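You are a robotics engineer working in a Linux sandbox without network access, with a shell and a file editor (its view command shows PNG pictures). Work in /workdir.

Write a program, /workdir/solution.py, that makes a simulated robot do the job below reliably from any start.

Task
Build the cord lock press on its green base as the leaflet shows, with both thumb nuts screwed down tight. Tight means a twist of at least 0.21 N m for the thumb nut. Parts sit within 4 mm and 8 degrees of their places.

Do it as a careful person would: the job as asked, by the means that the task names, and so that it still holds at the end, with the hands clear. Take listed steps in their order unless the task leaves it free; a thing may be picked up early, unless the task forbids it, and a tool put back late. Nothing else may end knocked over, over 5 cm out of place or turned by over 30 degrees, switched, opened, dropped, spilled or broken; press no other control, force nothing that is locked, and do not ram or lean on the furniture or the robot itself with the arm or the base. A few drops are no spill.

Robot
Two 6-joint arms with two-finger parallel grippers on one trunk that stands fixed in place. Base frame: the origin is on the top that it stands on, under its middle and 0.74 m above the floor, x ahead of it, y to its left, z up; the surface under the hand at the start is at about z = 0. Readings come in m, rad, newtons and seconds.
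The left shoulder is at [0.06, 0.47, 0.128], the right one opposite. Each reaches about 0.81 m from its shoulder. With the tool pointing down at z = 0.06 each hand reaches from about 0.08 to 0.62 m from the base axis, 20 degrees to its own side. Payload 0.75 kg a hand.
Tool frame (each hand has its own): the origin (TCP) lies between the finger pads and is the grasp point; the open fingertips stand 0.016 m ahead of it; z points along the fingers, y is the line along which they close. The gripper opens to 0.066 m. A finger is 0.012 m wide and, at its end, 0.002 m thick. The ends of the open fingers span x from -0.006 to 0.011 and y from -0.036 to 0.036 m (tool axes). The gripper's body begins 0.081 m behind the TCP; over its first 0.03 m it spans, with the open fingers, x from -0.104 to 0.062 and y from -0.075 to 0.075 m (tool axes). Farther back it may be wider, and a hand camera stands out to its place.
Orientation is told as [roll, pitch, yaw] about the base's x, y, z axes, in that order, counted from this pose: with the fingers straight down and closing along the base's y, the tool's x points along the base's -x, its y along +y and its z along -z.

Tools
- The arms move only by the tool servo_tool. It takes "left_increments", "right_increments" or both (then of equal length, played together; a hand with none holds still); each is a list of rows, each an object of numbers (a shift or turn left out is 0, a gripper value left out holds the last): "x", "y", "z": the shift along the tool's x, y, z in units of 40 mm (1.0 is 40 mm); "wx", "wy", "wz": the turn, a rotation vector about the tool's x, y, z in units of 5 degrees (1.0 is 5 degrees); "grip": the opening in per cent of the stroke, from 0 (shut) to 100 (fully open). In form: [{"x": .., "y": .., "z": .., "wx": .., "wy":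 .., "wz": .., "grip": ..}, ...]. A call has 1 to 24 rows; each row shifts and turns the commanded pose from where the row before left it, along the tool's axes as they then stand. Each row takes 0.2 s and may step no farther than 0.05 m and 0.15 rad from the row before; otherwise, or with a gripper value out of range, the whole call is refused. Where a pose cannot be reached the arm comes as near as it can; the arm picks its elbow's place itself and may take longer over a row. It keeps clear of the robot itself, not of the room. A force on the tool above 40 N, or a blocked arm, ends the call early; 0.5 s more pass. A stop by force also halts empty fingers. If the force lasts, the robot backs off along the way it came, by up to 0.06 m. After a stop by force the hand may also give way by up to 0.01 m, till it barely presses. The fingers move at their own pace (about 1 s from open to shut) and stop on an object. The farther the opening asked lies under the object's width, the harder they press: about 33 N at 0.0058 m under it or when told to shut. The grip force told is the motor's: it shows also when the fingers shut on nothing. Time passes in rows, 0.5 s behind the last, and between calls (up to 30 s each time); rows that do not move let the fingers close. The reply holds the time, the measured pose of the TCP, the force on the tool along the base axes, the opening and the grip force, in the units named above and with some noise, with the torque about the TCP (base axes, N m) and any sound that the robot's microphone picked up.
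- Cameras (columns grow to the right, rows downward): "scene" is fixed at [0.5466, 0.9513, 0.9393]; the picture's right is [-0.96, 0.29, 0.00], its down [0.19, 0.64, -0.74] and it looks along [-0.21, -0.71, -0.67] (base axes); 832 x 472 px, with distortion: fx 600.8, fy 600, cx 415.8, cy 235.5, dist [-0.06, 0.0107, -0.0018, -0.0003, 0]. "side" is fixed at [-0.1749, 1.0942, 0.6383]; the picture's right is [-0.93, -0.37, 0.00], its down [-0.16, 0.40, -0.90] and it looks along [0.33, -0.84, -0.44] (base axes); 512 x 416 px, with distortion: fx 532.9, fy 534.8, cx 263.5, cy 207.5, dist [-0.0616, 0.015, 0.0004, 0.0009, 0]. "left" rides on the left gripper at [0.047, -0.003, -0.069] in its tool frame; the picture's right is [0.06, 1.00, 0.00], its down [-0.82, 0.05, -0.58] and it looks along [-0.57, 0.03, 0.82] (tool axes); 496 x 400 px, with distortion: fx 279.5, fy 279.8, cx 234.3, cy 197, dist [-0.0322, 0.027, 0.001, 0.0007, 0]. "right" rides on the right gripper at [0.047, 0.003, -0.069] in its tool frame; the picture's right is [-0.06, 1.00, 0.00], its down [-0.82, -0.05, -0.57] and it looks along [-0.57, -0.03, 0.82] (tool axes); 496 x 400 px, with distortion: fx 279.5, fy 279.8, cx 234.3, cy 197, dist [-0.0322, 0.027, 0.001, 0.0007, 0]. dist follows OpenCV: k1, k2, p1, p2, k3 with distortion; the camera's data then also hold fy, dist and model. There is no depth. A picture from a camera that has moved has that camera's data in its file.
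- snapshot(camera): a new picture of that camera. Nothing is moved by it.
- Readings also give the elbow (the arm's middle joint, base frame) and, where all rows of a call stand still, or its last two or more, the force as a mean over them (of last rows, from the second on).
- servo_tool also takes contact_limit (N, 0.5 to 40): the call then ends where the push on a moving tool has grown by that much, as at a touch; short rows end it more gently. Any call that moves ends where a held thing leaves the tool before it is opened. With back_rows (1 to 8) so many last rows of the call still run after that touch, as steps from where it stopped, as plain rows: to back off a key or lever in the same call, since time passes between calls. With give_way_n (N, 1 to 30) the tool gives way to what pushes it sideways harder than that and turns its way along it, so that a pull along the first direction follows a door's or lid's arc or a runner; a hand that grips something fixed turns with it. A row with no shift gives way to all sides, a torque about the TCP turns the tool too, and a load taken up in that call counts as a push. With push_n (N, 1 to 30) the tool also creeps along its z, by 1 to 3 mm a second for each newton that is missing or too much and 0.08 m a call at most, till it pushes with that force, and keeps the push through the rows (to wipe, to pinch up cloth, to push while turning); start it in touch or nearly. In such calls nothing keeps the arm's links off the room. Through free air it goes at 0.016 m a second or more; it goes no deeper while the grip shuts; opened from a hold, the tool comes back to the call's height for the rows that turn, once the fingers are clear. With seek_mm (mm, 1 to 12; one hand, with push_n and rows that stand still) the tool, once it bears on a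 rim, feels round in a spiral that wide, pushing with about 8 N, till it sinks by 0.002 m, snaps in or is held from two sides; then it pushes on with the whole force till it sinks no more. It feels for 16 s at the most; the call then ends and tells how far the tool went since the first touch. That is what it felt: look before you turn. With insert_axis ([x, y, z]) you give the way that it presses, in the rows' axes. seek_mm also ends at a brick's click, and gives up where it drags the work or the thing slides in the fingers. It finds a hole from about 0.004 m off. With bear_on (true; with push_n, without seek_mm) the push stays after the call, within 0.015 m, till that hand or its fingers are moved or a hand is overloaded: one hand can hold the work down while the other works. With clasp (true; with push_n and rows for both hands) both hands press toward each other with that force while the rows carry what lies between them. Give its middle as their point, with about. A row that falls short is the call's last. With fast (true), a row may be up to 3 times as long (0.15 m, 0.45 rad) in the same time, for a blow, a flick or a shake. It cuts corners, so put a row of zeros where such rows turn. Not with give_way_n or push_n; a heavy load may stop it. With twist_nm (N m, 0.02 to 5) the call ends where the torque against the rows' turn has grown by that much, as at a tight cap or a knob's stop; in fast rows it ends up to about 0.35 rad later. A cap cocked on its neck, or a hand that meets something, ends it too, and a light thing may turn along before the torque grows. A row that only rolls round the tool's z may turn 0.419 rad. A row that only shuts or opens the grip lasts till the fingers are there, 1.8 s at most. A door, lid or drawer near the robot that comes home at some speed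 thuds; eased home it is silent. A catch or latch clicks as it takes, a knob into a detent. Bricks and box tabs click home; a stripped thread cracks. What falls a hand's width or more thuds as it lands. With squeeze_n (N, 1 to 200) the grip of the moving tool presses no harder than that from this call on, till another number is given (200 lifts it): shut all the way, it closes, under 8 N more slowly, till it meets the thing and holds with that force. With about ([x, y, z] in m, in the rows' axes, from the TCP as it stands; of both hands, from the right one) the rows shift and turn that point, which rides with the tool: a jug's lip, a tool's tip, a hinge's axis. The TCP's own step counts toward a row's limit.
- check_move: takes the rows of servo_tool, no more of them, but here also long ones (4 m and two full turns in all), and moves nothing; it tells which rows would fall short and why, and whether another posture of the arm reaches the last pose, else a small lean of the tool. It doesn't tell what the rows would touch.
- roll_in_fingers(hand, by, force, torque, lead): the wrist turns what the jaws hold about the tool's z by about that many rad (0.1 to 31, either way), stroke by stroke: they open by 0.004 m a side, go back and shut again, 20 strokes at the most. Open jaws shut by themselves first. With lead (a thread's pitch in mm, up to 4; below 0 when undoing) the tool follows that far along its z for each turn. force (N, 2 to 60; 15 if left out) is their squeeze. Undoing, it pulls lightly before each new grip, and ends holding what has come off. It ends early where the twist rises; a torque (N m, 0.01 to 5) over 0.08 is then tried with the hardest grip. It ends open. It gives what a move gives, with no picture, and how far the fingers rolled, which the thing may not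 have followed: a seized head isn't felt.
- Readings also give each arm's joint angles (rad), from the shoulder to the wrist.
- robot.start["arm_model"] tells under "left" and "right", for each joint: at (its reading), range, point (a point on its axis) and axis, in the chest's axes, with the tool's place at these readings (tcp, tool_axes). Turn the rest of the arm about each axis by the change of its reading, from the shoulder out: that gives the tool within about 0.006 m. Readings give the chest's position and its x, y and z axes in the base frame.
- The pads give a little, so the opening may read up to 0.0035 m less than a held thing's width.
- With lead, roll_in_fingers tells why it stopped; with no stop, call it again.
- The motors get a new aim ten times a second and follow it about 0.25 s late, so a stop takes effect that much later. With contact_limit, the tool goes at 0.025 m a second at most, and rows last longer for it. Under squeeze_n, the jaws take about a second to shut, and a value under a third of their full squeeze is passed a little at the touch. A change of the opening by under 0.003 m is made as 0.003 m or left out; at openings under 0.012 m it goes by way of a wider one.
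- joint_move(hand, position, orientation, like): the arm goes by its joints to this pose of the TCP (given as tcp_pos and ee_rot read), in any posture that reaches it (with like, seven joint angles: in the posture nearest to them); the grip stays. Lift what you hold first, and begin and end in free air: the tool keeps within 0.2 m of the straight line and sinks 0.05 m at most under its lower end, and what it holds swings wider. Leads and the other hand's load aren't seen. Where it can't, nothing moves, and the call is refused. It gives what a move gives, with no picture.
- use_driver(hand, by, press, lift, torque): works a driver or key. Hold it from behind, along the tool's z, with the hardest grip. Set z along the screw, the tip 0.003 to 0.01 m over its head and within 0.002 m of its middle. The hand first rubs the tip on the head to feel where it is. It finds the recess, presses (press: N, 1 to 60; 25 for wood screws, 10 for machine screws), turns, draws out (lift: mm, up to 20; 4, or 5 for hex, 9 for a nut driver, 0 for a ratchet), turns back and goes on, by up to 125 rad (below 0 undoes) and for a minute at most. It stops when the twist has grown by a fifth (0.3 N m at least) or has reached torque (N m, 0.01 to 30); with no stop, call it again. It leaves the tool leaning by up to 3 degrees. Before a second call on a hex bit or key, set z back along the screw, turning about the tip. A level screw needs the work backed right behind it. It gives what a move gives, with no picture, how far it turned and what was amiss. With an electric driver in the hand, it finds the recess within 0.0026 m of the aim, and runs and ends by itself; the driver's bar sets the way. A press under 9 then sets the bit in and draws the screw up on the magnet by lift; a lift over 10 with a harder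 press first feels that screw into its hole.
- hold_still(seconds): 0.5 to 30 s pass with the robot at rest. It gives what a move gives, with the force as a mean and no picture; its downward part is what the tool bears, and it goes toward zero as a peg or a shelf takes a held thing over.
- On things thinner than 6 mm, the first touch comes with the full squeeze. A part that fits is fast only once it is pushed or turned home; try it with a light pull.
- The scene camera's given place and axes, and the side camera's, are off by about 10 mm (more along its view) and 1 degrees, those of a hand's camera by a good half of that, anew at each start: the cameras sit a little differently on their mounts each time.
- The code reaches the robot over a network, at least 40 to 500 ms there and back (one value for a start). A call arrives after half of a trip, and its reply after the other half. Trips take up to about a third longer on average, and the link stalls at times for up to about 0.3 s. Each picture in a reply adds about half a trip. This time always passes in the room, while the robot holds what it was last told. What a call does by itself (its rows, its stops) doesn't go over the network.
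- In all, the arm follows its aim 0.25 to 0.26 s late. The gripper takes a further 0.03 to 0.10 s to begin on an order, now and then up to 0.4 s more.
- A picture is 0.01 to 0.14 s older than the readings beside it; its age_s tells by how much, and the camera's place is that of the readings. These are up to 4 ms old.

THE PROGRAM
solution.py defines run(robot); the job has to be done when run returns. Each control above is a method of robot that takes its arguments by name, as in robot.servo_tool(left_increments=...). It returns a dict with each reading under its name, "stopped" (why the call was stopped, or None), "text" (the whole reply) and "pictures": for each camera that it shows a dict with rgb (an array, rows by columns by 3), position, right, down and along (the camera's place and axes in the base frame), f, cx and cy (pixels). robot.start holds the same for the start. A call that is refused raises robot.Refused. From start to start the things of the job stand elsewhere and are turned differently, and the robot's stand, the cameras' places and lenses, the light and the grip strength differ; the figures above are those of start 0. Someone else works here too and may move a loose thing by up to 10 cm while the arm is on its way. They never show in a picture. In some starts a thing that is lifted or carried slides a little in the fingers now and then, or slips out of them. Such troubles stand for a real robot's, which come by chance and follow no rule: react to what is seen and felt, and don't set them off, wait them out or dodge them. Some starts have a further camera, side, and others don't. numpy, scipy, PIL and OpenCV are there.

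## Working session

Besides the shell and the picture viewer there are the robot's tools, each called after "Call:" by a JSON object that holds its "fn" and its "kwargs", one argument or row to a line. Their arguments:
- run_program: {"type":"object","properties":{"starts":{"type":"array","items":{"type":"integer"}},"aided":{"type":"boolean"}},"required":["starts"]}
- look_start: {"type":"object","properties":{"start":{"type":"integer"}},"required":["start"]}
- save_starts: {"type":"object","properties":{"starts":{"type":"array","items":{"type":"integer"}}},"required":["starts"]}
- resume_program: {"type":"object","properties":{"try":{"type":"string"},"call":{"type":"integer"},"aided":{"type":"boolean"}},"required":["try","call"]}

Start 0 reads:
clock: 0.0
left_tcp_pos: [0.3163, 0.1596, 0.2889]
left_ee_rot: [0.017, 0.014, -0.004]
left_contact_force: [0.1, 0.2, 0.6]
left_ft_torque: [0.02, 0.03, 0.0]
left_width: 0.066
left_finger_force: 0.0
left_joint angles: [0.881, 0.197, 0.0, 1.11, 0.0, 1.855, 0.876]
left_elbow: [0.1352, 0.38, 0.4109]
right_tcp_pos: [0.32, -0.1492, 0.2739]
right_ee_rot: [-0.014, 0.012, 0.005]
right_contact_force: [0.0, -0.6, 0.0]
right_ft_torque: [0.0, -0.01, 0.02]
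right_width: 0.066
right_finger_force: 0.0
right_joint angles: [0.888, 0.222, 0.0, 1.127, 0.002, 1.812, 0.883]
right_elbow: [0.1379, -0.3741, 0.4079]
chest position: [0.0001, 0.0001, 0.1278]
chest axes: [[1.0, 0.0, 0.0], [0.0, 1.0, 0.0], [0.0, 0.0, 1.0]]
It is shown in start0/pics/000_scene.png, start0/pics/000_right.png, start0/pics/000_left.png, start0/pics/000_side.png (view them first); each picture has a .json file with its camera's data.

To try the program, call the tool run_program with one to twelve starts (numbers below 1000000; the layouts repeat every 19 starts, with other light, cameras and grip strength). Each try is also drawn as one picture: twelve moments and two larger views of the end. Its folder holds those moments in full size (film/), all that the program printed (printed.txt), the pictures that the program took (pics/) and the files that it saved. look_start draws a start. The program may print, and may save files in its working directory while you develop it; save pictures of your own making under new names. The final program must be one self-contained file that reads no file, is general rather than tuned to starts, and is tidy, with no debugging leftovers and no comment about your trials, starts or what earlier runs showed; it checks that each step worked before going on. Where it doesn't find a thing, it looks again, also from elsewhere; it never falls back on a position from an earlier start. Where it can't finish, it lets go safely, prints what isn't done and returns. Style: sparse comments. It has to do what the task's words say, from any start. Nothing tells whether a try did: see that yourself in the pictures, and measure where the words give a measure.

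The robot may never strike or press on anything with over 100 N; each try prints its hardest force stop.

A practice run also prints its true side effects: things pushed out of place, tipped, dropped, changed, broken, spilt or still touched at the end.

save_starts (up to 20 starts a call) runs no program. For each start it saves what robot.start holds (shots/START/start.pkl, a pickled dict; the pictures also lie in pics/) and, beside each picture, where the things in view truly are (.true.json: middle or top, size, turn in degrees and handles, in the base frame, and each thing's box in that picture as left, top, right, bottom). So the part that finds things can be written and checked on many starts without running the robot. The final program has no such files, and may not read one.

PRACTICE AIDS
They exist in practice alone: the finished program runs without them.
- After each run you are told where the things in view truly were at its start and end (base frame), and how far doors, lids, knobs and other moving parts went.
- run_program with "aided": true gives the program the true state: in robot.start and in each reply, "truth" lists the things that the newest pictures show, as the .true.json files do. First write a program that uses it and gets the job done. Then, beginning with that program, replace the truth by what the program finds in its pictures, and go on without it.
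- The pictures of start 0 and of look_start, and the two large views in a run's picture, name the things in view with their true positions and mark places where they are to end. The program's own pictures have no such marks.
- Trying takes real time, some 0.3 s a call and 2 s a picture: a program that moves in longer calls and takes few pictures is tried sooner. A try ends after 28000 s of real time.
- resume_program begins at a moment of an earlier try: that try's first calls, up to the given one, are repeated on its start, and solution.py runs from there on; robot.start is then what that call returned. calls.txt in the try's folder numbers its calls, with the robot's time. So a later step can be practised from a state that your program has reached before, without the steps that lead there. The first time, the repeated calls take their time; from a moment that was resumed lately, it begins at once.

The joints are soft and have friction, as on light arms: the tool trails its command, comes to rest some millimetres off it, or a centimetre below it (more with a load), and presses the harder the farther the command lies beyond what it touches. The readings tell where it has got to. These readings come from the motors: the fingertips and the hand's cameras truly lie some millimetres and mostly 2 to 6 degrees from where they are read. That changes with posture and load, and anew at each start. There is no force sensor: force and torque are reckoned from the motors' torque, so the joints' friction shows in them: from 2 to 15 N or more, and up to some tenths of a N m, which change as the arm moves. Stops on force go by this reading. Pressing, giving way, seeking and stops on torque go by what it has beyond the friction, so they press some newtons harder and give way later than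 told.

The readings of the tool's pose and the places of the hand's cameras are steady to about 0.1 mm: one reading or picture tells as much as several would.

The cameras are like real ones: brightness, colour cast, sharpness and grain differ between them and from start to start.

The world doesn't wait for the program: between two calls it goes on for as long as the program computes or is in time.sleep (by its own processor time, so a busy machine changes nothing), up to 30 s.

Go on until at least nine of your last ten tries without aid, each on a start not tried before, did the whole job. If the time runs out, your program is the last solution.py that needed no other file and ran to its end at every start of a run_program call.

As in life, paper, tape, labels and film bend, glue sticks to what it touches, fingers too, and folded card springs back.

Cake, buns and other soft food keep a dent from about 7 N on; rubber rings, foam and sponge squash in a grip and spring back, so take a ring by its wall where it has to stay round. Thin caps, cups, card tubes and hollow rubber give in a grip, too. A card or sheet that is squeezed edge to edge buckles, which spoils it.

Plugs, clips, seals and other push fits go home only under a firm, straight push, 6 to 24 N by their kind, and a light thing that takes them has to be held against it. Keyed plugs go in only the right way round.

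```bash
cd /workdir; ls -laR . | head -50; cat start0/pics/*.json; nproc; free -g; python3 -c "import cv2, scipy, numpy; print(cv2.__version__, scipy.__version__, numpy.__version__)"
```

```text
.:
total 16
drwxr-xr-x  4 agent agent 4096 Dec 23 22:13 .
drwxr-xr-x 22 root  root  4096 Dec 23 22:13 ..
drwxr-xr-x  2 agent agent 4096 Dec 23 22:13 pics
drwxr-xr-x  3 agent agent 4096 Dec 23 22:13 start0

./pics:
total 8
drwxr-xr-x 2 agent agent 4096 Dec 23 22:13 .
drwxr-xr-x 4 agent agent 4096 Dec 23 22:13 ..

./start0:
total 12
drwxr-xr-x 3 agent agent 4096 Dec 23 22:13 .
drwxr-xr-x 4 agent agent 4096 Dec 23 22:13 ..
drwxr-xr-x 2 agent agent 4096 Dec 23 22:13 pics

./start0/pics:
total 1356
drwxr-xr-x 2 agent agent   4096 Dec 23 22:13 .
drwxr-xr-x 3 agent agent   4096 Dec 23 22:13 ..
-rw-r--r-- 1 agent agent    274 Jan  1  1970 000_left.json
-rw-r--r-- 1 agent agent 246420 Jan  1  1970 000_left.png
-rw-r--r-- 1 agent agent    276 Jan  1  1970 000_right.json
-rw-r--r-- 1 agent agent 240526 Jan  1  1970 000_right.png
-rw-r--r-- 1 agent agent    273 Jan  1  1970 000_scene.json
-rw-r--r-- 1 agent agent 535105 Jan  1  1970 000_scene.png
-rw-r--r-- 1 agent agent    274 Jan  1  1970 000_side.json
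-rw-r--r-- 1 agent agent 333265 Jan  1  1970 000_side.png
{"position": [0.2697, 0.1556, 0.3585], "right": [-0.0561, 0.9983, 0.0175], "down": [0.8249, 0.0365, 0.5641], "along": [0.5624, 0.0461, -0.8255], "f": 279.5, "cx": 234.3, "cy": 197.0, "fy": 279.8, "dist": [-0.0322, 0.027, 0.001, 0.0007, 0], "model": "radial", "age_s": 0.116}{"position": [0.2741, -0.146, 0.3434], "right": [0.0536, 0.9985, -0.0148], "down": [0.8248, -0.0359, 0.5643], "along": [0.5629, -0.0425, -0.8255], "f": 279.5, "cx": 234.3, "cy": 197.0, "fy": 279.8, "dist": [-0.0322, 0.027, 0.001, 0.0007, 0], "model": "radial", "age_s": 0.106}{"position": [0.5466, 0.9513, 0.9393], "right": [-0.9584, 0.2855, 0.0], "down": [0.1906, 0.64, -0.7443], "along": [-0.2125, -0.7134, -0.6678], "f": 600.8, "cx": 415.8, "cy": 235.5, "fy": 600.0, "dist": [-0.06, 0.0107, -0.0018, -0.0003, 0], "model": "radial", "age_s": 0.11}{"position": [-0.1749, 1.0942, 0.6383], "right": [-0.9284, -0.3715, 0.0], "down": [-0.1619, 0.4047, -0.9], "along": [0.3343, -0.8356, -0.4359], "f": 532.9, "cx": 263.5, "cy": 207.5, "fy": 534.8, "dist": [-0.0616, 0.015, 0.0004, 0.0009, 0], "model": "radial", "age_s": 0.126}2
               total        used        free      shared  buff/cache   available
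Mem:               3           0           3           0           0           3
Swap:              0           0           0
4.12.0 1.16.1 2.3.5
```

View /workdir/start0/pics/000_scene.png

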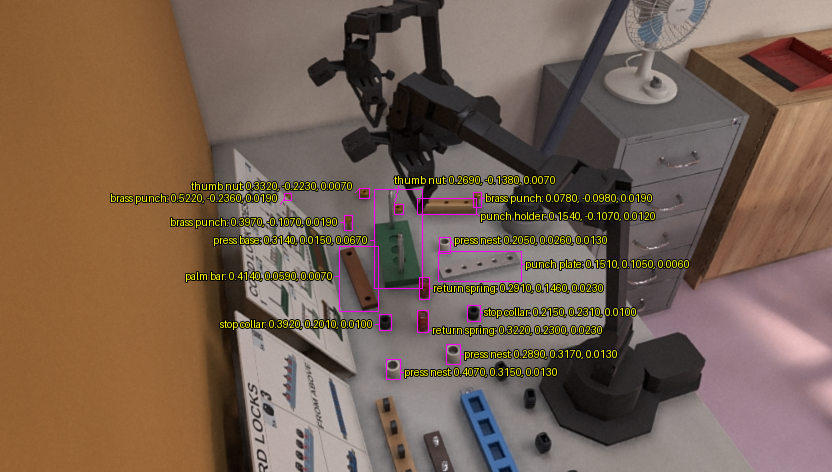

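View /workdir/start0/pics/000_right.png

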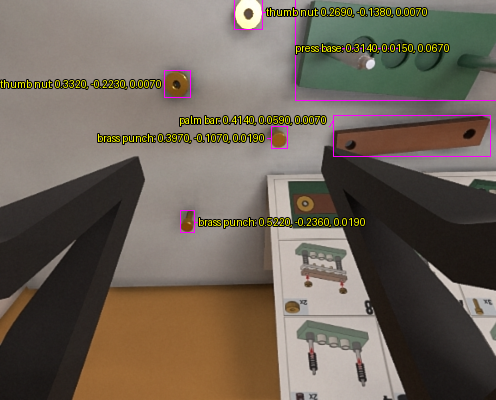

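View /workdir/start0/pics/000_left.png

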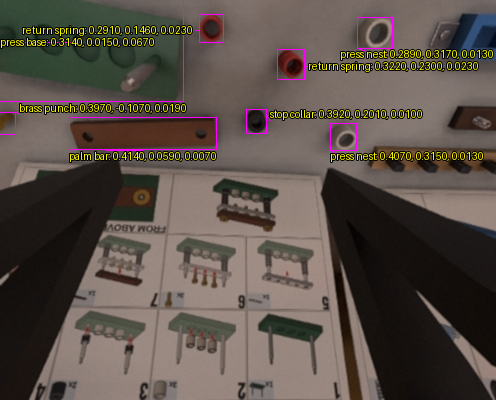

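View /workdir/start0/pics/000_side.png

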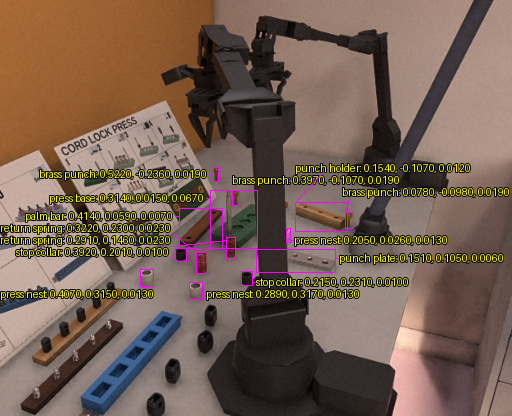

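Call:
{"fn": "save_starts", "kwargs": {
  "starts": [0,1,2,3,4,5,6,7,8,9,10,11,12,13,14,15,16,17,18]
}}

```text
shots/0: start.pkl, pics/000_scene.true.json, pics/000_right.true.json, pics/000_left.true.json, pics/000_side.true.json
shots/1: start.pkl, pics/000_scene.true.json, pics/000_right.true.json, pics/000_left.true.json, pics/000_side.true.json
shots/2: start.pkl, pics/000_scene.true.json, pics/000_right.true.json, pics/000_left.true.json, pics/000_side.true.json
shots/3: start.pkl, pics/000_scene.true.json, pics/000_right.true.json, pics/000_left.true.json, pics/000_side.true.json
shots/4: start.pkl, pics/000_scene.true.json, pics/000_right.true.json, pics/000_left.true.json, pics/000_side.true.json
shots/5: start.pkl, pics/000_scene.true.json, pics/000_right.true.json, pics/000_left.true.json, pics/000_side.true.json
shots/6: start.pkl, pics/000_scene.true.json, pics/000_right.true.json, pics/000_left.true.json, pics/000_side.true.json
shots/7: start.pkl, pics/000_scene.true.json, pics/000_right.true.json, pics/000_left.true.json, pics/000_side.true.json
shots/8: start.pkl, pics/000_scene.true.json, pics/000_right.true.json, pics/000_left.true.json, pics/000_side.true.json
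shots/9: start.pkl, pics/000_scene.true.json, pics/000_right.true.json, pics/000_left.true.json, pics/000_side.true.json
shots/10: start.pkl, pics/000_scene.true.json, pics/000_right.true.json, pics/000_left.true.json, pics/000_side.true.json
shots/11: start.pkl, pics/000_scene.true.json, pics/000_right.true.json, pics/000_left.true.json, pics/000_side.true.json
shots/12: start.pkl, pics/000_scene.true.json, pics/000_right.true.json, pics/000_left.true.json, pics/000_side.true.json
shots/13: start.pkl, pics/000_scene.true.json, pics/000_right.true.json, pics/000_left.true.json, pics/000_side.true.json
shots/14: start.pkl, pics/000_scene.true.json, pics/000_right.true.json, pics/000_left.true.json, pics/000_side.true.json
shots/15: start.pkl, pics/000_scene.true.json, pics/000_right.true.json, pics/000_left.true.json, pics/000_side.true.json
shots/16: start.pkl, pics/000_scene.true.json, pics/000_right.true.json, pics/000_left.true.json, pics/000_side.true.json
shots/17: start.pkl, pics/000_scene.true.json, pics/000_right.true.json, pics/000_left.true.json, pics/000_side.true.json
shots/18: start.pkl, pics/000_scene.true.json, pics/000_right.true.json, pics/000_left.true.json, pics/000_side.true.json
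```

```bash
cd /workdir; ls -R shots/0; cat shots/0/pics/000_scene.true.json; python3 -c "
import pickle
s=pickle.load(open('shots/0/start.pkl','rb'))
for k,v in s.items():
    if k=='pictures':
        for c,p in v.items(): print(c,{a:(b if a!='rgb' else b.shape) for a,b in p.items()})
    else: print(k,repr(v))
"
```

```text
shots/0:
pics
start.pkl

shots/0/pics:
000_left.json
000_left.png
000_left.true.json
000_right.json
000_right.png
000_right.true.json
000_scene.json
000_scene.png
000_scene.true.json
000_side.json
000_side.png
000_side.true.json
{"time_s": 0.0, "things": [{"name": "press base", "centre": [0.314, 0.015, 0.067], "size": [0.19, 0.08, 0.134], "yaw": 82.0, "tilt": 0, "foot_top_z": [0.0, 0.135], "box": [374, 189, 422, 288]}, {"name": "press nest", "centre": [0.289, 0.317, 0.013], "size": [0.026, 0.026, 0.026], "yaw": 5.0, "tilt": 0, "foot_top_z": [0.0, 0.026], "box": [446, 344, 460, 364]}, {"name": "brass punch", "centre": [0.397, -0.107, 0.019], "size": [0.018, 0.018, 0.038], "yaw": -34.0, "tilt": 0, "foot_top_z": [0.0, 0.038], "box": [344, 215, 352, 230]}, {"name": "press nest", "centre": [0.205, 0.026, 0.013], "size": [0.026, 0.026, 0.026], "yaw": 68.0, "tilt": 0, "foot_top_z": [0.0, 0.026], "box": [439, 237, 450, 253]}, {"name": "brass punch", "centre": [0.078, -0.098, 0.019], "size": [0.018, 0.018, 0.038], "yaw": 150.0, "tilt": 0, "foot_top_z": [0.0, 0.038], "box": [473, 192, 481, 207]}, {"name": "press nest", "centre": [0.407, 0.315, 0.013], "size": [0.026, 0.026, 0.026], "yaw": -178.0, "tilt": 0, "foot_top_z": [0.0, 0.026], "box": [386, 359, 400, 379]}, {"name": "brass punch", "centre": [0.522, -0.236, 0.019], "size": [0.018, 0.018, 0.038], "yaw": -180.0, "tilt": 0, "foot_top_z": [0.0, 0.038], "box": [284, 193, 291, 200]}, {"name": "stop collar",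 "centre": [0.392, 0.201, 0.01], "size": [0.024, 0.023, 0.02], "yaw": 31.0, "tilt": 0, "foot_top_z": [0.0, 0.02], "box": [379, 314, 391, 330]}, {"name": "return spring", "centre": [0.291, 0.146, 0.023], "size": [0.022, 0.022, 0.045], "yaw": -51.0, "tilt": 0, "foot_top_z": [0.0, 0.045], "box": [419, 277, 429, 299]}, {"name": "stop collar", "centre": [0.215, 0.231, 0.01], "size": [0.024, 0.023, 0.02], "yaw": 116.0, "tilt": 0, "foot_top_z": [0.0, 0.02], "box": [467, 305, 480, 321]}, {"name": "return spring", "centre": [0.322, 0.23, 0.023], "size": [0.022, 0.022, 0.045], "yaw": 3.0, "tilt": 0, "foot_top_z": [0.0, 0.045], "box": [417, 310, 428, 332]}, {"name": "punch plate", "centre": [0.151, 0.105, 0.006], "size": [0.18, 0.034, 0.011], "yaw": 179.0, "tilt": 0, "foot_top_z": [0.0, 0.011], "box": [438, 251, 521, 281]}, {"name": "palm bar", "centre": [0.414, 0.059, 0.007], "size": [0.18, 0.034, 0.014], "yaw": -87.0, "tilt": 0, "foot_top_z": [0.0, 0.014], "box": [339, 246, 378, 311]}, {"name": "thumb nut", "centre": [0.269, -0.138, 0.007], "size": [0.028, 0.027, 0.014], "yaw": -151.0, "tilt": 0, "foot_top_z": [0.0, 0.014], "box": [394, 204, 403, 214]}, {"name": "thumb nut", "centre": [0.332, -0.223, 0.007], "size": [0.028, 0.027, 0.014], "yaw": -16.0, "tilt": 0, "foot_top_z": [0.0, 0.014], "box": [359, 188, 369, 198]}, {"name": "punch holder", "centre": [0.154, -0.107, 0.012], "size": [0.14, 0.032, 0.024], "yaw": -17.0, "tilt": 0, "foot_top_z": [0.0, 0.024], "box": [417, 198, 476, 214]}]}stopped None
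text 'clock: 0.0\nleft_tcp_pos: [0.3163, 0.1596, 0.2889]\nleft_ee_rot: [0.017, 0.014, -0.004]\nleft_contact_force: [0.1, 0.2, 0.6]\nleft_ft_torque: [0.02, 0.03, 0.0]\nleft_width: 0.066\nleft_finger_force: 0.0\nleft_joint angles: [0.881, 0.197, 0.0, 1.11, 0.0, 1.855, 0.876]\nleft_elbow: [0.1352, 0.38, 0.4109]\nright_tcp_pos: [0.32, -0.1492, 0.2739]\nright_ee_rot: [-0.014, 0.012, 0.005]\nright_contact_force: [0.0, -0.6, 0.0]\nright_ft_torque: [0.0, -0.01, 0.02]\nright_width: 0.066\nright_finger_force: 0.0\nright_joint angles: [0.888, 0.222, 0.0, 1.127, 0.002, 1.812, 0.883]\nright_elbow: [0.1379, -0.3741, 0.4079]\nchest position: [0.0001, 0.0001, 0.1278]\nchest axes: [[1.0, 0.0, 0.0], [0.0, 1.0, 0.0], [0.0, 0.0, 1.0]]'
clock 0.0
left_tcp_pos [0.3163, 0.1596, 0.2889]
left_ee_rot [0.017, 0.014, -0.004]
left_contact_force [0.1, 0.2, 0.6]
left_ft_torque [0.02, 0.03, 0.0]
left_width 0.066
left_finger_force 0.0
left_joint angles [0.881, 0.197, 0.0, 1.11, 0.0, 1.855, 0.876]
left_elbow [0.1352, 0.38, 0.4109]
right_tcp_pos [0.32, -0.1492, 0.2739]
right_ee_rot [-0.014, 0.012, 0.005]
right_contact_force [0.0, -0.6, 0.0]
right_ft_torque [0.0, -0.01, 0.02]
right_width 0.066
right_finger_force 0.0
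right_joint angles [0.888, 0.222, 0.0, 1.127, 0.002, 1.812, 0.883]
right_elbow [0.1379, -0.3741, 0.4079]
chest position [0.0001, 0.0001, 0.1278]
chest axes [[1.0, 0.0, 0.0], [0.0, 1.0, 0.0], [0.0, 0.0, 1.0]]
scene {'position': array([0.5466, 0.9513, 0.9393]), 'right': array([-0.9584,  0.2855,  0.    ]), 'down': array([ 0.1906,  0.64  , -0.7443]), 'along': array([-0.2125, -0.7134, -0.6678]), 'f': 600.8, 'cx': 415.8, 'cy': 235.5, 'fy': 600.0, 'dist': array([-0.06  ,  0.0107, -0.0018, -0.0003,  0.    ]), 'model': 'radial', 'age_s': 0.11, 'rgb': (472, 832, 3)}
right {'position': array([ 0.2741, -0.146 ,  0.3434]), 'right': array([ 0.0536,  0.9985, -0.0148]), 'down': array([ 0.8248, -0.0359,  0.5643]), 'along': array([ 0.5629, -0.0425, -0.8255]), 'f': 279.5, 'cx': 234.3, 'cy': 197.0, 'fy': 279.8, 'dist': array([-0.0322,  0.027 ,  0.001 ,  0.0007,  0.    ]), 'model': 'radial', 'age_s': 0.106, 'rgb': (400, 496, 3)}
left {'position': array([0.2697, 0.1556, 0.3585]), 'right': array([-0.0561,  0.9983,  0.0175]), 'down': array([0.8249, 0.0365, 0.5641]), 'along': array([ 0.5624,  0.0461, -0.8255]), 'f': 279.5, 'cx': 234.3, 'cy': 197.0, 'fy': 279.8, 'dist': array([-0.0322,  0.027 ,  0.001 ,  0.0007,  0.    ]), 'model': 'radial', 'age_s': 0.116, 'rgb': (400, 496, 3)}
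side {'position': array([-0.1749,  1.0942,  0.6383]), 'right': array([-0.9284, -0.3715,  0.    ]), 'down': array([-0.1619,  0.4047, -0.9   ]), 'along': array([ 0.3343, -0.8356, -0.4359]), 'f': 532.9, 'cx': 263.5, 'cy': 207.5, 'fy': 534.8, 'dist': array([-0.0616,  0.015 ,  0.0004,  0.0009,  0.    ]), 'model': 'radial', 'age_s': 0.126, 'rgb': (416, 512, 3)}
arm_model {'left': {'at': [0.88104, 0.19687, 0.0, 1.11055, 0.00017, 1.85616, 0.8765], 'range': [[-3.05433, 3.05433], [-1.81514, 1.22173], [0.0, 0.0], [0.03491, 3.10669], [-3.05433, 3.05433], [-1.8326, 2.19911], [-3.05433, 3.05433]], 'point': [[0.06, 0.47, -0.048], [0.06, 0.47, 0.0], [0.06, 0.47, 0.0], [0.1345, 0.3797, 0.2826], [0.2574, 0.2307, 0.3347], [0.3188, 0.1563, 0.3607], [0.3174, 0.158, 0.256]], 'axis': [[0.0, 0.0, -1.0], [0.7714, 0.6364, 0.0], [0.0, 0.0, 0.0], [0.7714, 0.6364, 0.0], [-0.6144, 0.7448, -0.2604], [0.7714, 0.6363, -0.0002], [0.0141, -0.0167, 0.9998]], 'slides': [False, False, False, False, False, False, False], 'tcp': [0.3161, 0.1596, 0.161], 'tool_axes': [[-0.9999, 0.0036, 0.0134], [0.0039, 0.9999, 0.0167], [-0.0133, 0.0167, -0.9998]]}, 'right': {'at': [0.88907, 0.22148, 0.0, 1.12748, 0.00175, 1.81218, 0.88244], 'range': [[-3.05433, 3.05433], [-1.81514, 1.22173], [0.0, 0.0], [0.03491, 3.10669], [-3.05433, 3.05433], [-1.8326, 2.19911], [-3.05433, 3.05433]], 'point': [[0.06, -0.47, -0.048], [0.06, -0.47, 0.0], [0.06, -0.47, 0.0], [0.1381, -0.3737, 0.2796], [0.2611, -0.2222, 0.3236], [0.3226, -0.1465, 0.3456], [0.3212, -0.148, 0.2409]], 'axis': [[0.0, 0.0, 1.0], [-0.7764, 0.6302, 0.0], [0.0, 0.0, 0.0], [-0.7764, 0.6302, 0.0], [0.6147, 0.7574, 0.2201], [-0.7767, 0.6299, 0.0016], [-0.0135, -0.0141, -0.9998]], 'slides': [False, False, False, False, False, False, False], 'tcp': [0.3199, -0.1493, 0.1459],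 'tool_axes': [[-0.9999, -0.0061, 0.0128], [-0.0063, 0.9999, -0.014], [-0.0127, -0.0141, -0.9998]]}}
```

```bash
cd /workdir; mkdir -p dev; cat > dev/lay.py <<'E'
import json,glob
for s in range(19):
    T={}
    for c in ['scene','left','right','side']:
        try: d=json.load(open(f'shots/{s}/pics/000_{c}.true.json'))
        except: continue
        for t in d['things']:
            T[(t['name'],tuple(t['centre']))]=t
    print('==',s,len(T))
    for k in sorted(T):
        t=T[k]; print('  ',t['name'],t['centre'],t['size'],t['yaw'],t['tilt'])
E
python3 dev/lay.py | head -90
python3 -c "
import cv2
a=cv2.imread('shots/0/pics/000_left.png'); a=cv2.rotate(a,cv2.ROTATE_180); cv2.imwrite('dev/v.png',cv2.resize(a,None,fx=3,fy=3,interpolation=cv2.INTER_CUBIC))
a=cv2.imread('shots/0/pics/000_scene.png'); cv2.imwrite('dev/v2.png',cv2.resize(a,None,fx=2,fy=2,interpolation=cv2.INTER_CUBIC))"
```

```text
== 0 16
   brass punch [0.078, -0.098, 0.019] [0.018, 0.018, 0.038] 150.0 0
   brass punch [0.397, -0.107, 0.019] [0.018, 0.018, 0.038] -34.0 0
   brass punch [0.522, -0.236, 0.019] [0.018, 0.018, 0.038] -180.0 0
   palm bar [0.414, 0.059, 0.007] [0.18, 0.034, 0.014] -87.0 0
   press base [0.314, 0.015, 0.067] [0.19, 0.08, 0.134] 82.0 0
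   press nest [0.205, 0.026, 0.013] [0.026, 0.026, 0.026] 68.0 0
   press nest [0.289, 0.317, 0.013] [0.026, 0.026, 0.026] 5.0 0
   press nest [0.407, 0.315, 0.013] [0.026, 0.026, 0.026] -178.0 0
   punch holder [0.154, -0.107, 0.012] [0.14, 0.032, 0.024] -17.0 0
   punch plate [0.151, 0.105, 0.006] [0.18, 0.034, 0.011] 179.0 0
   return spring [0.291, 0.146, 0.023] [0.022, 0.022, 0.045] -51.0 0
   return spring [0.322, 0.23, 0.023] [0.022, 0.022, 0.045] 3.0 0
   stop collar [0.215, 0.231, 0.01] [0.024, 0.023, 0.02] 116.0 0
   stop collar [0.392, 0.201, 0.01] [0.024, 0.023, 0.02] 31.0 0
   thumb nut [0.269, -0.138, 0.007] [0.028, 0.027, 0.014] -151.0 0
   thumb nut [0.332, -0.223, 0.007] [0.028, 0.027, 0.014] -16.0 0
== 1 16
   brass punch [0.188, 0.1, 0.019] [0.018, 0.018, 0.038] -157.0 0
   brass punch [0.397, -0.327, 0.019] [0.018, 0.018, 0.038] 95.0 0
   brass punch [0.457, -0.217, 0.019] [0.018, 0.018, 0.038] -144.0 0
   palm bar [0.447, -0.035, 0.007] [0.18, 0.034, 0.014] -91.0 0
   press base [0.331, -0.028, 0.067] [0.19, 0.08, 0.134] -98.0 0
   press nest [0.219, 0.263, 0.013] [0.026, 0.026, 0.026] 17.0 0
   press nest [0.41, 0.232, 0.013] [0.026, 0.026, 0.026] 16.0 0
   press nest [0.426, 0.33, 0.013] [0.026, 0.026, 0.026] -10.0 0
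   punch holder [0.31, -0.17, 0.012] [0.14, 0.032, 0.024] 0.0 0
   punch plate [0.234, 0.002, 0.006] [0.18, 0.034, 0.011] -89.0 0
   return spring [0.164, 0.032, 0.023] [0.022, 0.022, 0.045] 121.0 0
   return spring [0.383, 0.144, 0.023] [0.022, 0.022, 0.045] -113.0 0
   stop collar [0.095, 0.11, 0.01] [0.024, 0.023, 0.02] -167.0 0
   stop collar [0.311, 0.121, 0.01] [0.024, 0.023, 0.02] -175.0 0
   thumb nut [0.302, -0.257, 0.007] [0.028, 0.027, 0.014] -100.0 0
   thumb nut [0.404, -0.228, 0.007] [0.028, 0.027, 0.014] 99.0 0
== 2 16
   brass punch [0.223, -0.054, 0.019] [0.018, 0.018, 0.038] -127.0 0
   brass punch [0.295, -0.28, 0.019] [0.018, 0.018, 0.038] 64.0 0
   brass punch [0.435, -0.064, 0.019] [0.018, 0.018, 0.038] 133.0 0
   large housing [0.27, 0.285, 0.018] [0.029, 0.018, 0.036] -82.0 0
   palm bar [0.5, -0.049, 0.007] [0.18, 0.034, 0.014] -92.0 0
   press base [0.322, -0.037, 0.067] [0.19, 0.08, 0.134] -106.0 0
   press nest [0.147, 0.022, 0.013] [0.026, 0.026, 0.026] -82.0 0
   press nest [0.211, -0.16, 0.013] [0.026, 0.026, 0.026] 42.0 0
   press nest [0.418, 0.097, 0.013] [0.026, 0.026, 0.026] -100.0 0
   punch plate [0.135, -0.226, 0.006] [0.18, 0.034, 0.011] 105.0 0
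   return spring [0.249, 0.159, 0.023] [0.022, 0.022, 0.045] -66.0 0
   return spring [0.356, 0.115, 0.023] [0.022, 0.022, 0.045] 163.0 0
   stop collar [0.167, -0.027, 0.01] [0.024, 0.023, 0.02] 8.0 0
   stop collar [0.502, 0.169, 0.01] [0.024, 0.023, 0.02] 81.0 0
   thumb nut [0.344, -0.375, 0.007] [0.028, 0.027, 0.014] -33.0 0
   thumb nut [0.441, -0.242, 0.007] [0.028, 0.027, 0.014] -89.0 0
== 3 16
   brass punch [0.156, -0.069, 0.019] [0.018, 0.018, 0.038] 160.0 0
   brass punch [0.185, -0.275, 0.019] [0.018, 0.018, 0.038] -168.0 0
   brass punch [0.251, 0.075, 0.019] [0.018, 0.018, 0.038] -144.0 0
   palm bar [0.42, -0.053, 0.007] [0.18, 0.034, 0.014] -88.0 0
   press base [0.334, -0.073, 0.067] [0.19, 0.08, 0.134] -86.0 0
   press nest [0.156, 0.134, 0.013] [0.026, 0.026, 0.026] 14.0 0
   press nest [0.192, -0.012, 0.013] [0.026, 0.026, 0.026] 122.0 0
   press nest [0.205, 0.131, 0.013] [0.026, 0.026, 0.026] 6.0 0
   punch holder [0.26, -0.22, 0.012] [0.14, 0.032, 0.024] 0.0 0
   punch plate [0.096, 0.026, 0.006] [0.18, 0.034, 0.011] 94.0 0
   return spring [0.252, 0.02, 0.023] [0.022, 0.022, 0.045] -38.0 0
   return spring [0.456, 0.127, 0.023] [0.022, 0.022, 0.045] 88.0 0
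   stop collar [0.227, -0.118, 0.01] [0.024, 0.023, 0.02] -1.0 0
   stop collar [0.371, 0.088, 0.01] [0.024, 0.023, 0.02] 114.0 0
   thumb nut [0.197, -0.164, 0.007] [0.028, 0.027, 0.014] -110.0 0
   thumb nut [0.419, -0.273, 0.007] [0.028, 0.027, 0.014] -157.0 0
== 4 16
   brass punch [0.222, -0.296, 0.019] [0.018, 0.018, 0.038] -95.0 0
   brass punch [0.289, -0.102, 0.019] [0.018, 0.018, 0.038] -29.0 0
   brass punch [0.459, -0.189, 0.019] [0.018, 0.018, 0.038] -12.0 0
   palm bar [0.483, 0.079, 0.007] [0.18, 0.034, 0.014] -87.0 0
   press base [0.14, -0.04, 0.067] [0.19, 0.08, 0.134] -93.0 0
   press nest [0.163, 0.224, 0.013] [0.026, 0.026, 0.026] -156.0 0
   press nest [0.383, -0.096, 0.013] [0.026, 0.026, 0.026] 90.0 0
   press nest [0.389, -0.043, 0.013] [0.026, 0.026, 0.026] 42.0 0
   punch holder [0.31, -0.17, 0.012] [0.14, 0.032, 0.024] 0.0 0
   punch plate [0.329, 0.101, 0.006] [0.18, 0.034, 0.011] -81.0 0
   return spring [0.429, -0.147, 0.023] [0.022, 0.022, 0.045] -173.0 0
   return spring [0.469, 0.204, 0.023] [0.022, 0.022, 0.045] -154.0 0
   stop collar [0.26, 0.192, 0.01] [0.024, 0.023, 0.02] 174.0 0
   stop collar [0.294, -0.023, 0.01] [0.024, 0.023, 0.02] -167.0 0
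   thumb nut [0.341, -0.247, 0.007] [0.028, 0.027, 0.014] 94.0 0
   thumb nut [0.456, -0.082, 0.007] [0.028, 0.027, 0.014] 115.0 0
== 5 16
   brass punch [0.297, -0.09, 0.019] [0.018, 0.018, 0.038] -167.0 0
   brass punch [0.399, -0.284, 0.019] [0.018, 0.018, 0.038] -111.0 0
   brass punch [0.427, 0.001, 0.019] [0.018, 0.018, 0.038] 0.0 0
   palm bar [0.498, -0.179, 0.007] [0.18, 0.034, 0.014] -98.0 0Traceback (most recent call last):
  File "/workdir/dev/lay.py", line 11, in <module>
    t=T[k]; print('  ',t['name'],t['centre'],t['size'],t['yaw'],t['tilt'])
            ~~~~~^^^^^^^^^^^^^^^^^^^^^^^^^^^^^^^^^^^^^^^^^^^^^^^^^^^^^^^^^
BrokenPipeError: [Errno 32] Broken pipe
```

View /workdir/dev/v.png

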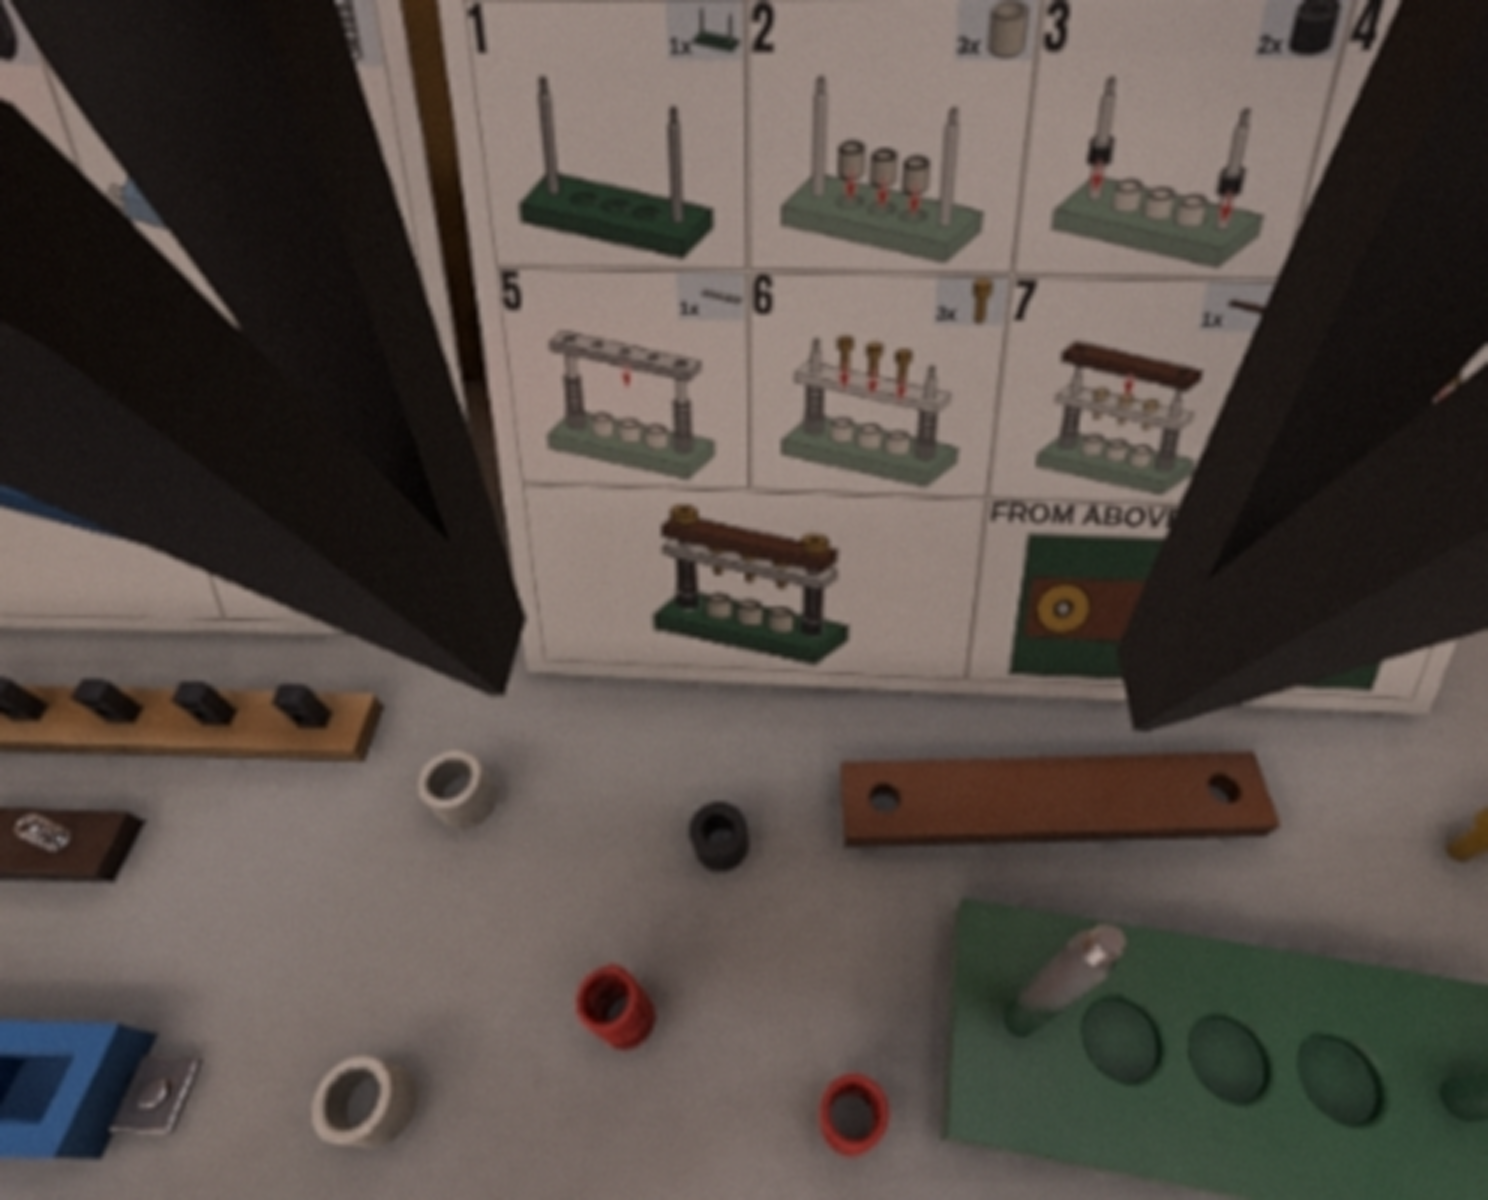

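View /workdir/dev/v2.png

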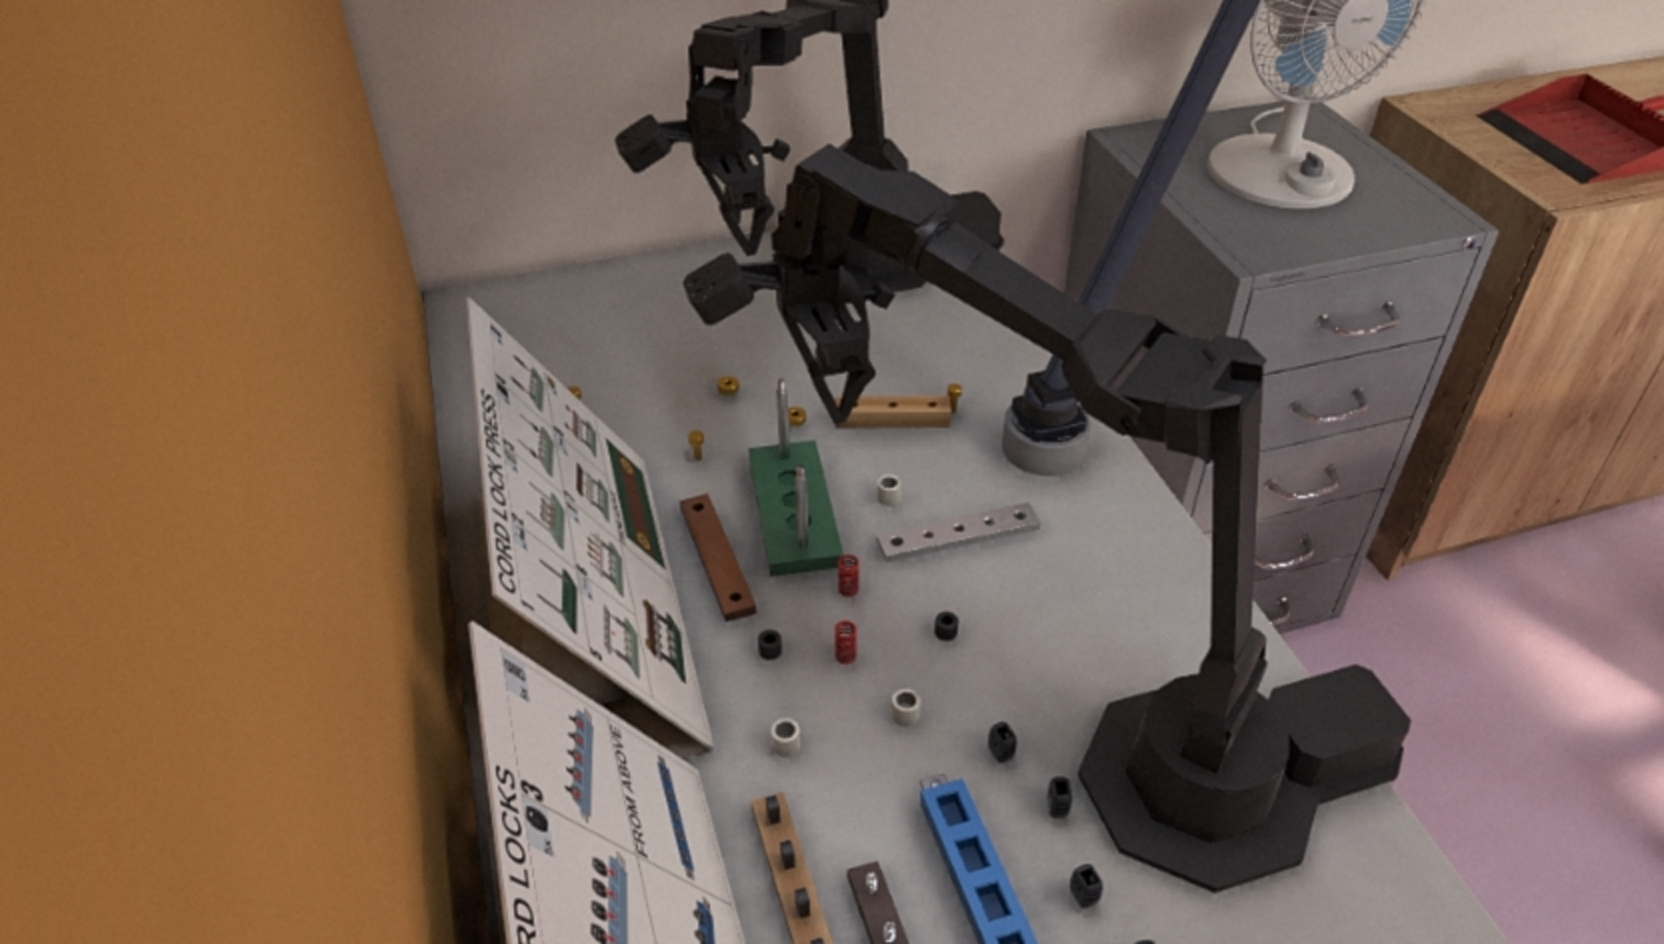

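```bash
cd /workdir; python3 dev/lay.py > dev/lay.txt; python3 - <<'E'
import cv2, numpy as np
ims=[cv2.imread(f'shots/{s}/pics/000_scene.png') for s in range(19)]
print([i.shape for i in ims])
ims=[cv2.resize(i,(832,472)) for i in ims]
for k in range(3):
    g=ims[1+6*k:7+6*k]
    cv2.imwrite(f'dev/g{k}.png',np.vstack([np.hstack(g[i:i+2]) for i in (0,2,4)]))
import json
for s in range(19):
    print(s,json.load(open(f'shots/{s}/pics/000_scene.json'))['position'], json.load(open(f'shots/{s}/pics/000_left.json'))['f'],json.load(open(f'shots/{s}/pics/000_left.json'))['position'])
E
python3 - <<'E'
import re,collections
s=None;D=collections.defaultdict(list)
for l in open('/workdir/dev/lay.txt'):
    if l.startswith('=='): s=int(l.split()[1]); continue
    m=re.match(r'\s+(.*?) (\[.*?\]) (\[.*?\]) (\S+) (\S+)',l)
    D[m[1]].append((s,eval(m[2]),eval(m[3]),float(m[4]),m[5]))
for k,v in D.items():
    print(k,len(v),set(tuple(a[2]) for a in v), 'z',set(a[1][2] for a in v),'tilt',set(a[4] for a in v))
    print('   x',min(a[1][0] for a in v),max(a[1][0] for a in v),'y',min(a[1][1] for a in v),max(a[1][1] for a in v))
    if k in('press base','punch plate','palm bar','punch holder'): print('   ',[(a[0],a[1][0],a[1][1],a[3]) for a in v])
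E
```

```text
[(472, 832, 3), (472, 832, 3), (472, 832, 3), (472, 832, 3), (472, 832, 3), (472, 832, 3), (472, 832, 3), (472, 832, 3), (472, 832, 3), (472, 832, 3), (472, 832, 3), (472, 832, 3), (472, 832, 3), (472, 832, 3), (472, 832, 3), (472, 832, 3), (472, 832, 3), (472, 832, 3), (472, 832, 3)]
0 [0.5466, 0.9513, 0.9393] 279.5 [0.2697, 0.1556, 0.3585]
1 [0.5934, 1.208, 1.177] 279.5 [0.2859, 0.2526, 0.3432]
2 [-0.3121, 0.4104, 0.6134] 279.5 [0.2991, 0.0689, 0.2869]
3 [0.5526, 0.4994, 0.6206] 279.5 [0.2364, 0.0575, 0.3319]
4 [0.3989, 0.9683, 0.7986] 279.5 [0.282, 0.1276, 0.2886]
5 [0.5607, 0.7752, 0.9659] 279.5 [0.2774, 0.1358, 0.2889]
6 [-0.0272, -0.4836, 0.8371] 279.5 [0.2942, 0.0868, 0.2867]
7 [0.4698, 0.5289, 0.5639] 279.5 [0.2892, 0.1059, 0.3274]
8 [-0.0678, 0.3541, 0.8666] 279.5 [0.3263, 0.1865, 0.2878]
9 [-0.0235, 0.6439, 1.0332] 279.5 [0.3022, 0.0531, 0.2873]
10 [0.0209, 0.3826, 0.9024] 279.5 [0.2987, 0.0641, 0.2879]
11 [-0.1081, 0.4931, 0.6382] 279.5 [0.2869, 0.114, 0.2881]
12 [0.3715, 0.5238, 0.8587] 279.5 [0.3526, 0.2555, 0.2885]
13 [0.536, -0.588, 0.8524] 279.5 [0.2886, 0.1094, 0.2873]
14 [-0.1806, 0.5415, 0.8559] 279.5 [0.3504, 0.4681, 0.3412]
15 [0.4432, 0.5725, 0.6958] 279.5 [0.2908, 0.1008, 0.287]
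16 [-0.3902, 0.9989, 1.3236] 279.5 [0.3229, 0.1936, 0.2884]
17 [-0.4858, 0.947, 1.2073] 279.5 [0.2406, -0.0102, 0.2854]
18 [0.4417, 0.8008, 0.8768] 279.5 [0.2389, 0.0405, 0.3348]
brass punch 57 {(0.018, 0.018, 0.038)} z {0.019} tilt {'0'}
   x 0.078 0.594 y -0.43 0.1
palm bar 19 {(0.18, 0.034, 0.014)} z {0.007} tilt {'0'}
   x 0.312 0.5 y -0.372 0.079
    [(0, 0.414, 0.059, -87.0), (1, 0.447, -0.035, -91.0), (2, 0.5, -0.049, -92.0), (3, 0.42, -0.053, -88.0), (4, 0.483, 0.079, -87.0), (5, 0.498, -0.179, -98.0), (6, 0.445, -0.135, -100.0), (7, 0.447, -0.1, -93.0), (8, 0.459, -0.075, 80.0), (9, 0.441, -0.113, -77.0), (10, 0.459, -0.034, -91.0), (11, 0.472, -0.132, 74.0), (12, 0.483, 0.01, -86.0), (13, 0.459, -0.036, -91.0), (14, 0.451, -0.13, -93.0), (15, 0.497, -0.045, -89.0), (16, 0.443, 0.038, -88.0), (17, 0.312, -0.372, 102.0), (18, 0.404, -0.134, -78.0)]
press base 19 {(0.19, 0.08, 0.134)} z {0.067} tilt {'0'}
   x 0.14 0.355 y -0.17 0.032
    [(0, 0.314, 0.015, 82.0), (1, 0.331, -0.028, -98.0), (2, 0.322, -0.037, -106.0), (3, 0.334, -0.073, -86.0), (4, 0.14, -0.04, -93.0), (5, 0.243, -0.006, 176.0), (6, 0.346, -0.038, -86.0), (7, 0.345, -0.079, -101.0), (8, 0.332, -0.018, -88.0), (9, 0.31, -0.026, 86.0), (10, 0.148, -0.133, -79.0), (11, 0.355, -0.107, -100.0), (12, 0.34, 0.024, -95.0), (13, 0.347, -0.124, -87.0), (14, 0.299, -0.127, -90.0), (15, 0.348, 0.001, -94.0), (16, 0.331, 0.032, -97.0), (17, 0.289, -0.071, -91.0), (18, 0.3, -0.17, -90.0)]
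press nest 57 {(0.026, 0.026, 0.026)} z {0.013} tilt {'0'}
   x 0.087 0.492 y -0.244 0.338
punch holder 15 {(0.14, 0.032, 0.024)} z {0.012} tilt {'0'}
   x 0.154 0.31 y -0.32 -0.107
    [(0, 0.154, -0.107, -17.0), (1, 0.31, -0.17, 0.0), (3, 0.26, -0.22, 0.0), (4, 0.31, -0.17, 0.0), (5, 0.31, -0.17, 0.0), (6, 0.31, -0.17, 0.0), (7, 0.31, -0.27, 0.0), (8, 0.31, -0.17, 0.0), (9, 0.26, -0.22, 0.0), (11, 0.31, -0.27, 0.0), (12, 0.31, -0.12, 0.0), (15, 0.31, -0.17, 0.0), (16, 0.26, -0.12, 0.0), (17, 0.26, -0.22, 0.0), (18, 0.26, -0.32, 0.0)]
punch plate 19 {(0.18, 0.034, 0.011)} z {0.006} tilt {'0'}
   x 0.096 0.334 y -0.309 0.165
    [(0, 0.151, 0.105, 179.0), (1, 0.234, 0.002, -89.0), (2, 0.135, -0.226, 105.0), (3, 0.096, 0.026, 94.0), (4, 0.329, 0.101, -81.0), (5, 0.174, -0.188, 81.0), (6, 0.189, -0.006, 15.0), (7, 0.246, 0.042, 89.0), (8, 0.23, -0.022, -88.0), (9, 0.102, 0.018, 78.0), (10, 0.334, 0.106, 102.0), (11, 0.161, -0.088, -174.0), (12, 0.156, 0.159, -142.0), (13, 0.165, -0.071, -5.0), (14, 0.124, -0.089, 2.0), (15, 0.238, -0.309, 130.0), (16, 0.158, 0.165, 38.0), (17, 0.201, -0.076, -91.0), (18, 0.127, -0.187, 117.0)]
return spring 38 {(0.022, 0.022, 0.045)} z {0.023} tilt {'0'}
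   x 0.137 0.507 y -0.325 0.31
stop collar 38 {(0.024, 0.023, 0.02)} z {0.01} tilt {'0'}
   x 0.073 0.502 y -0.19 0.305
thumb nut 38 {(0.028, 0.027, 0.014)} z {0.007} tilt {'0'}
   x 0.091 0.506 y -0.423 -0.052
large housing 3 {(0.029, 0.018, 0.036)} z {0.018} tilt {'0'}
   x 0.27 0.27 y 0.235 0.285
large plunger 1 {(0.014, 0.009, 0.031)} z {0.023} tilt {'0'}
   x 0.44 0.44 y 0.427 0.427
```

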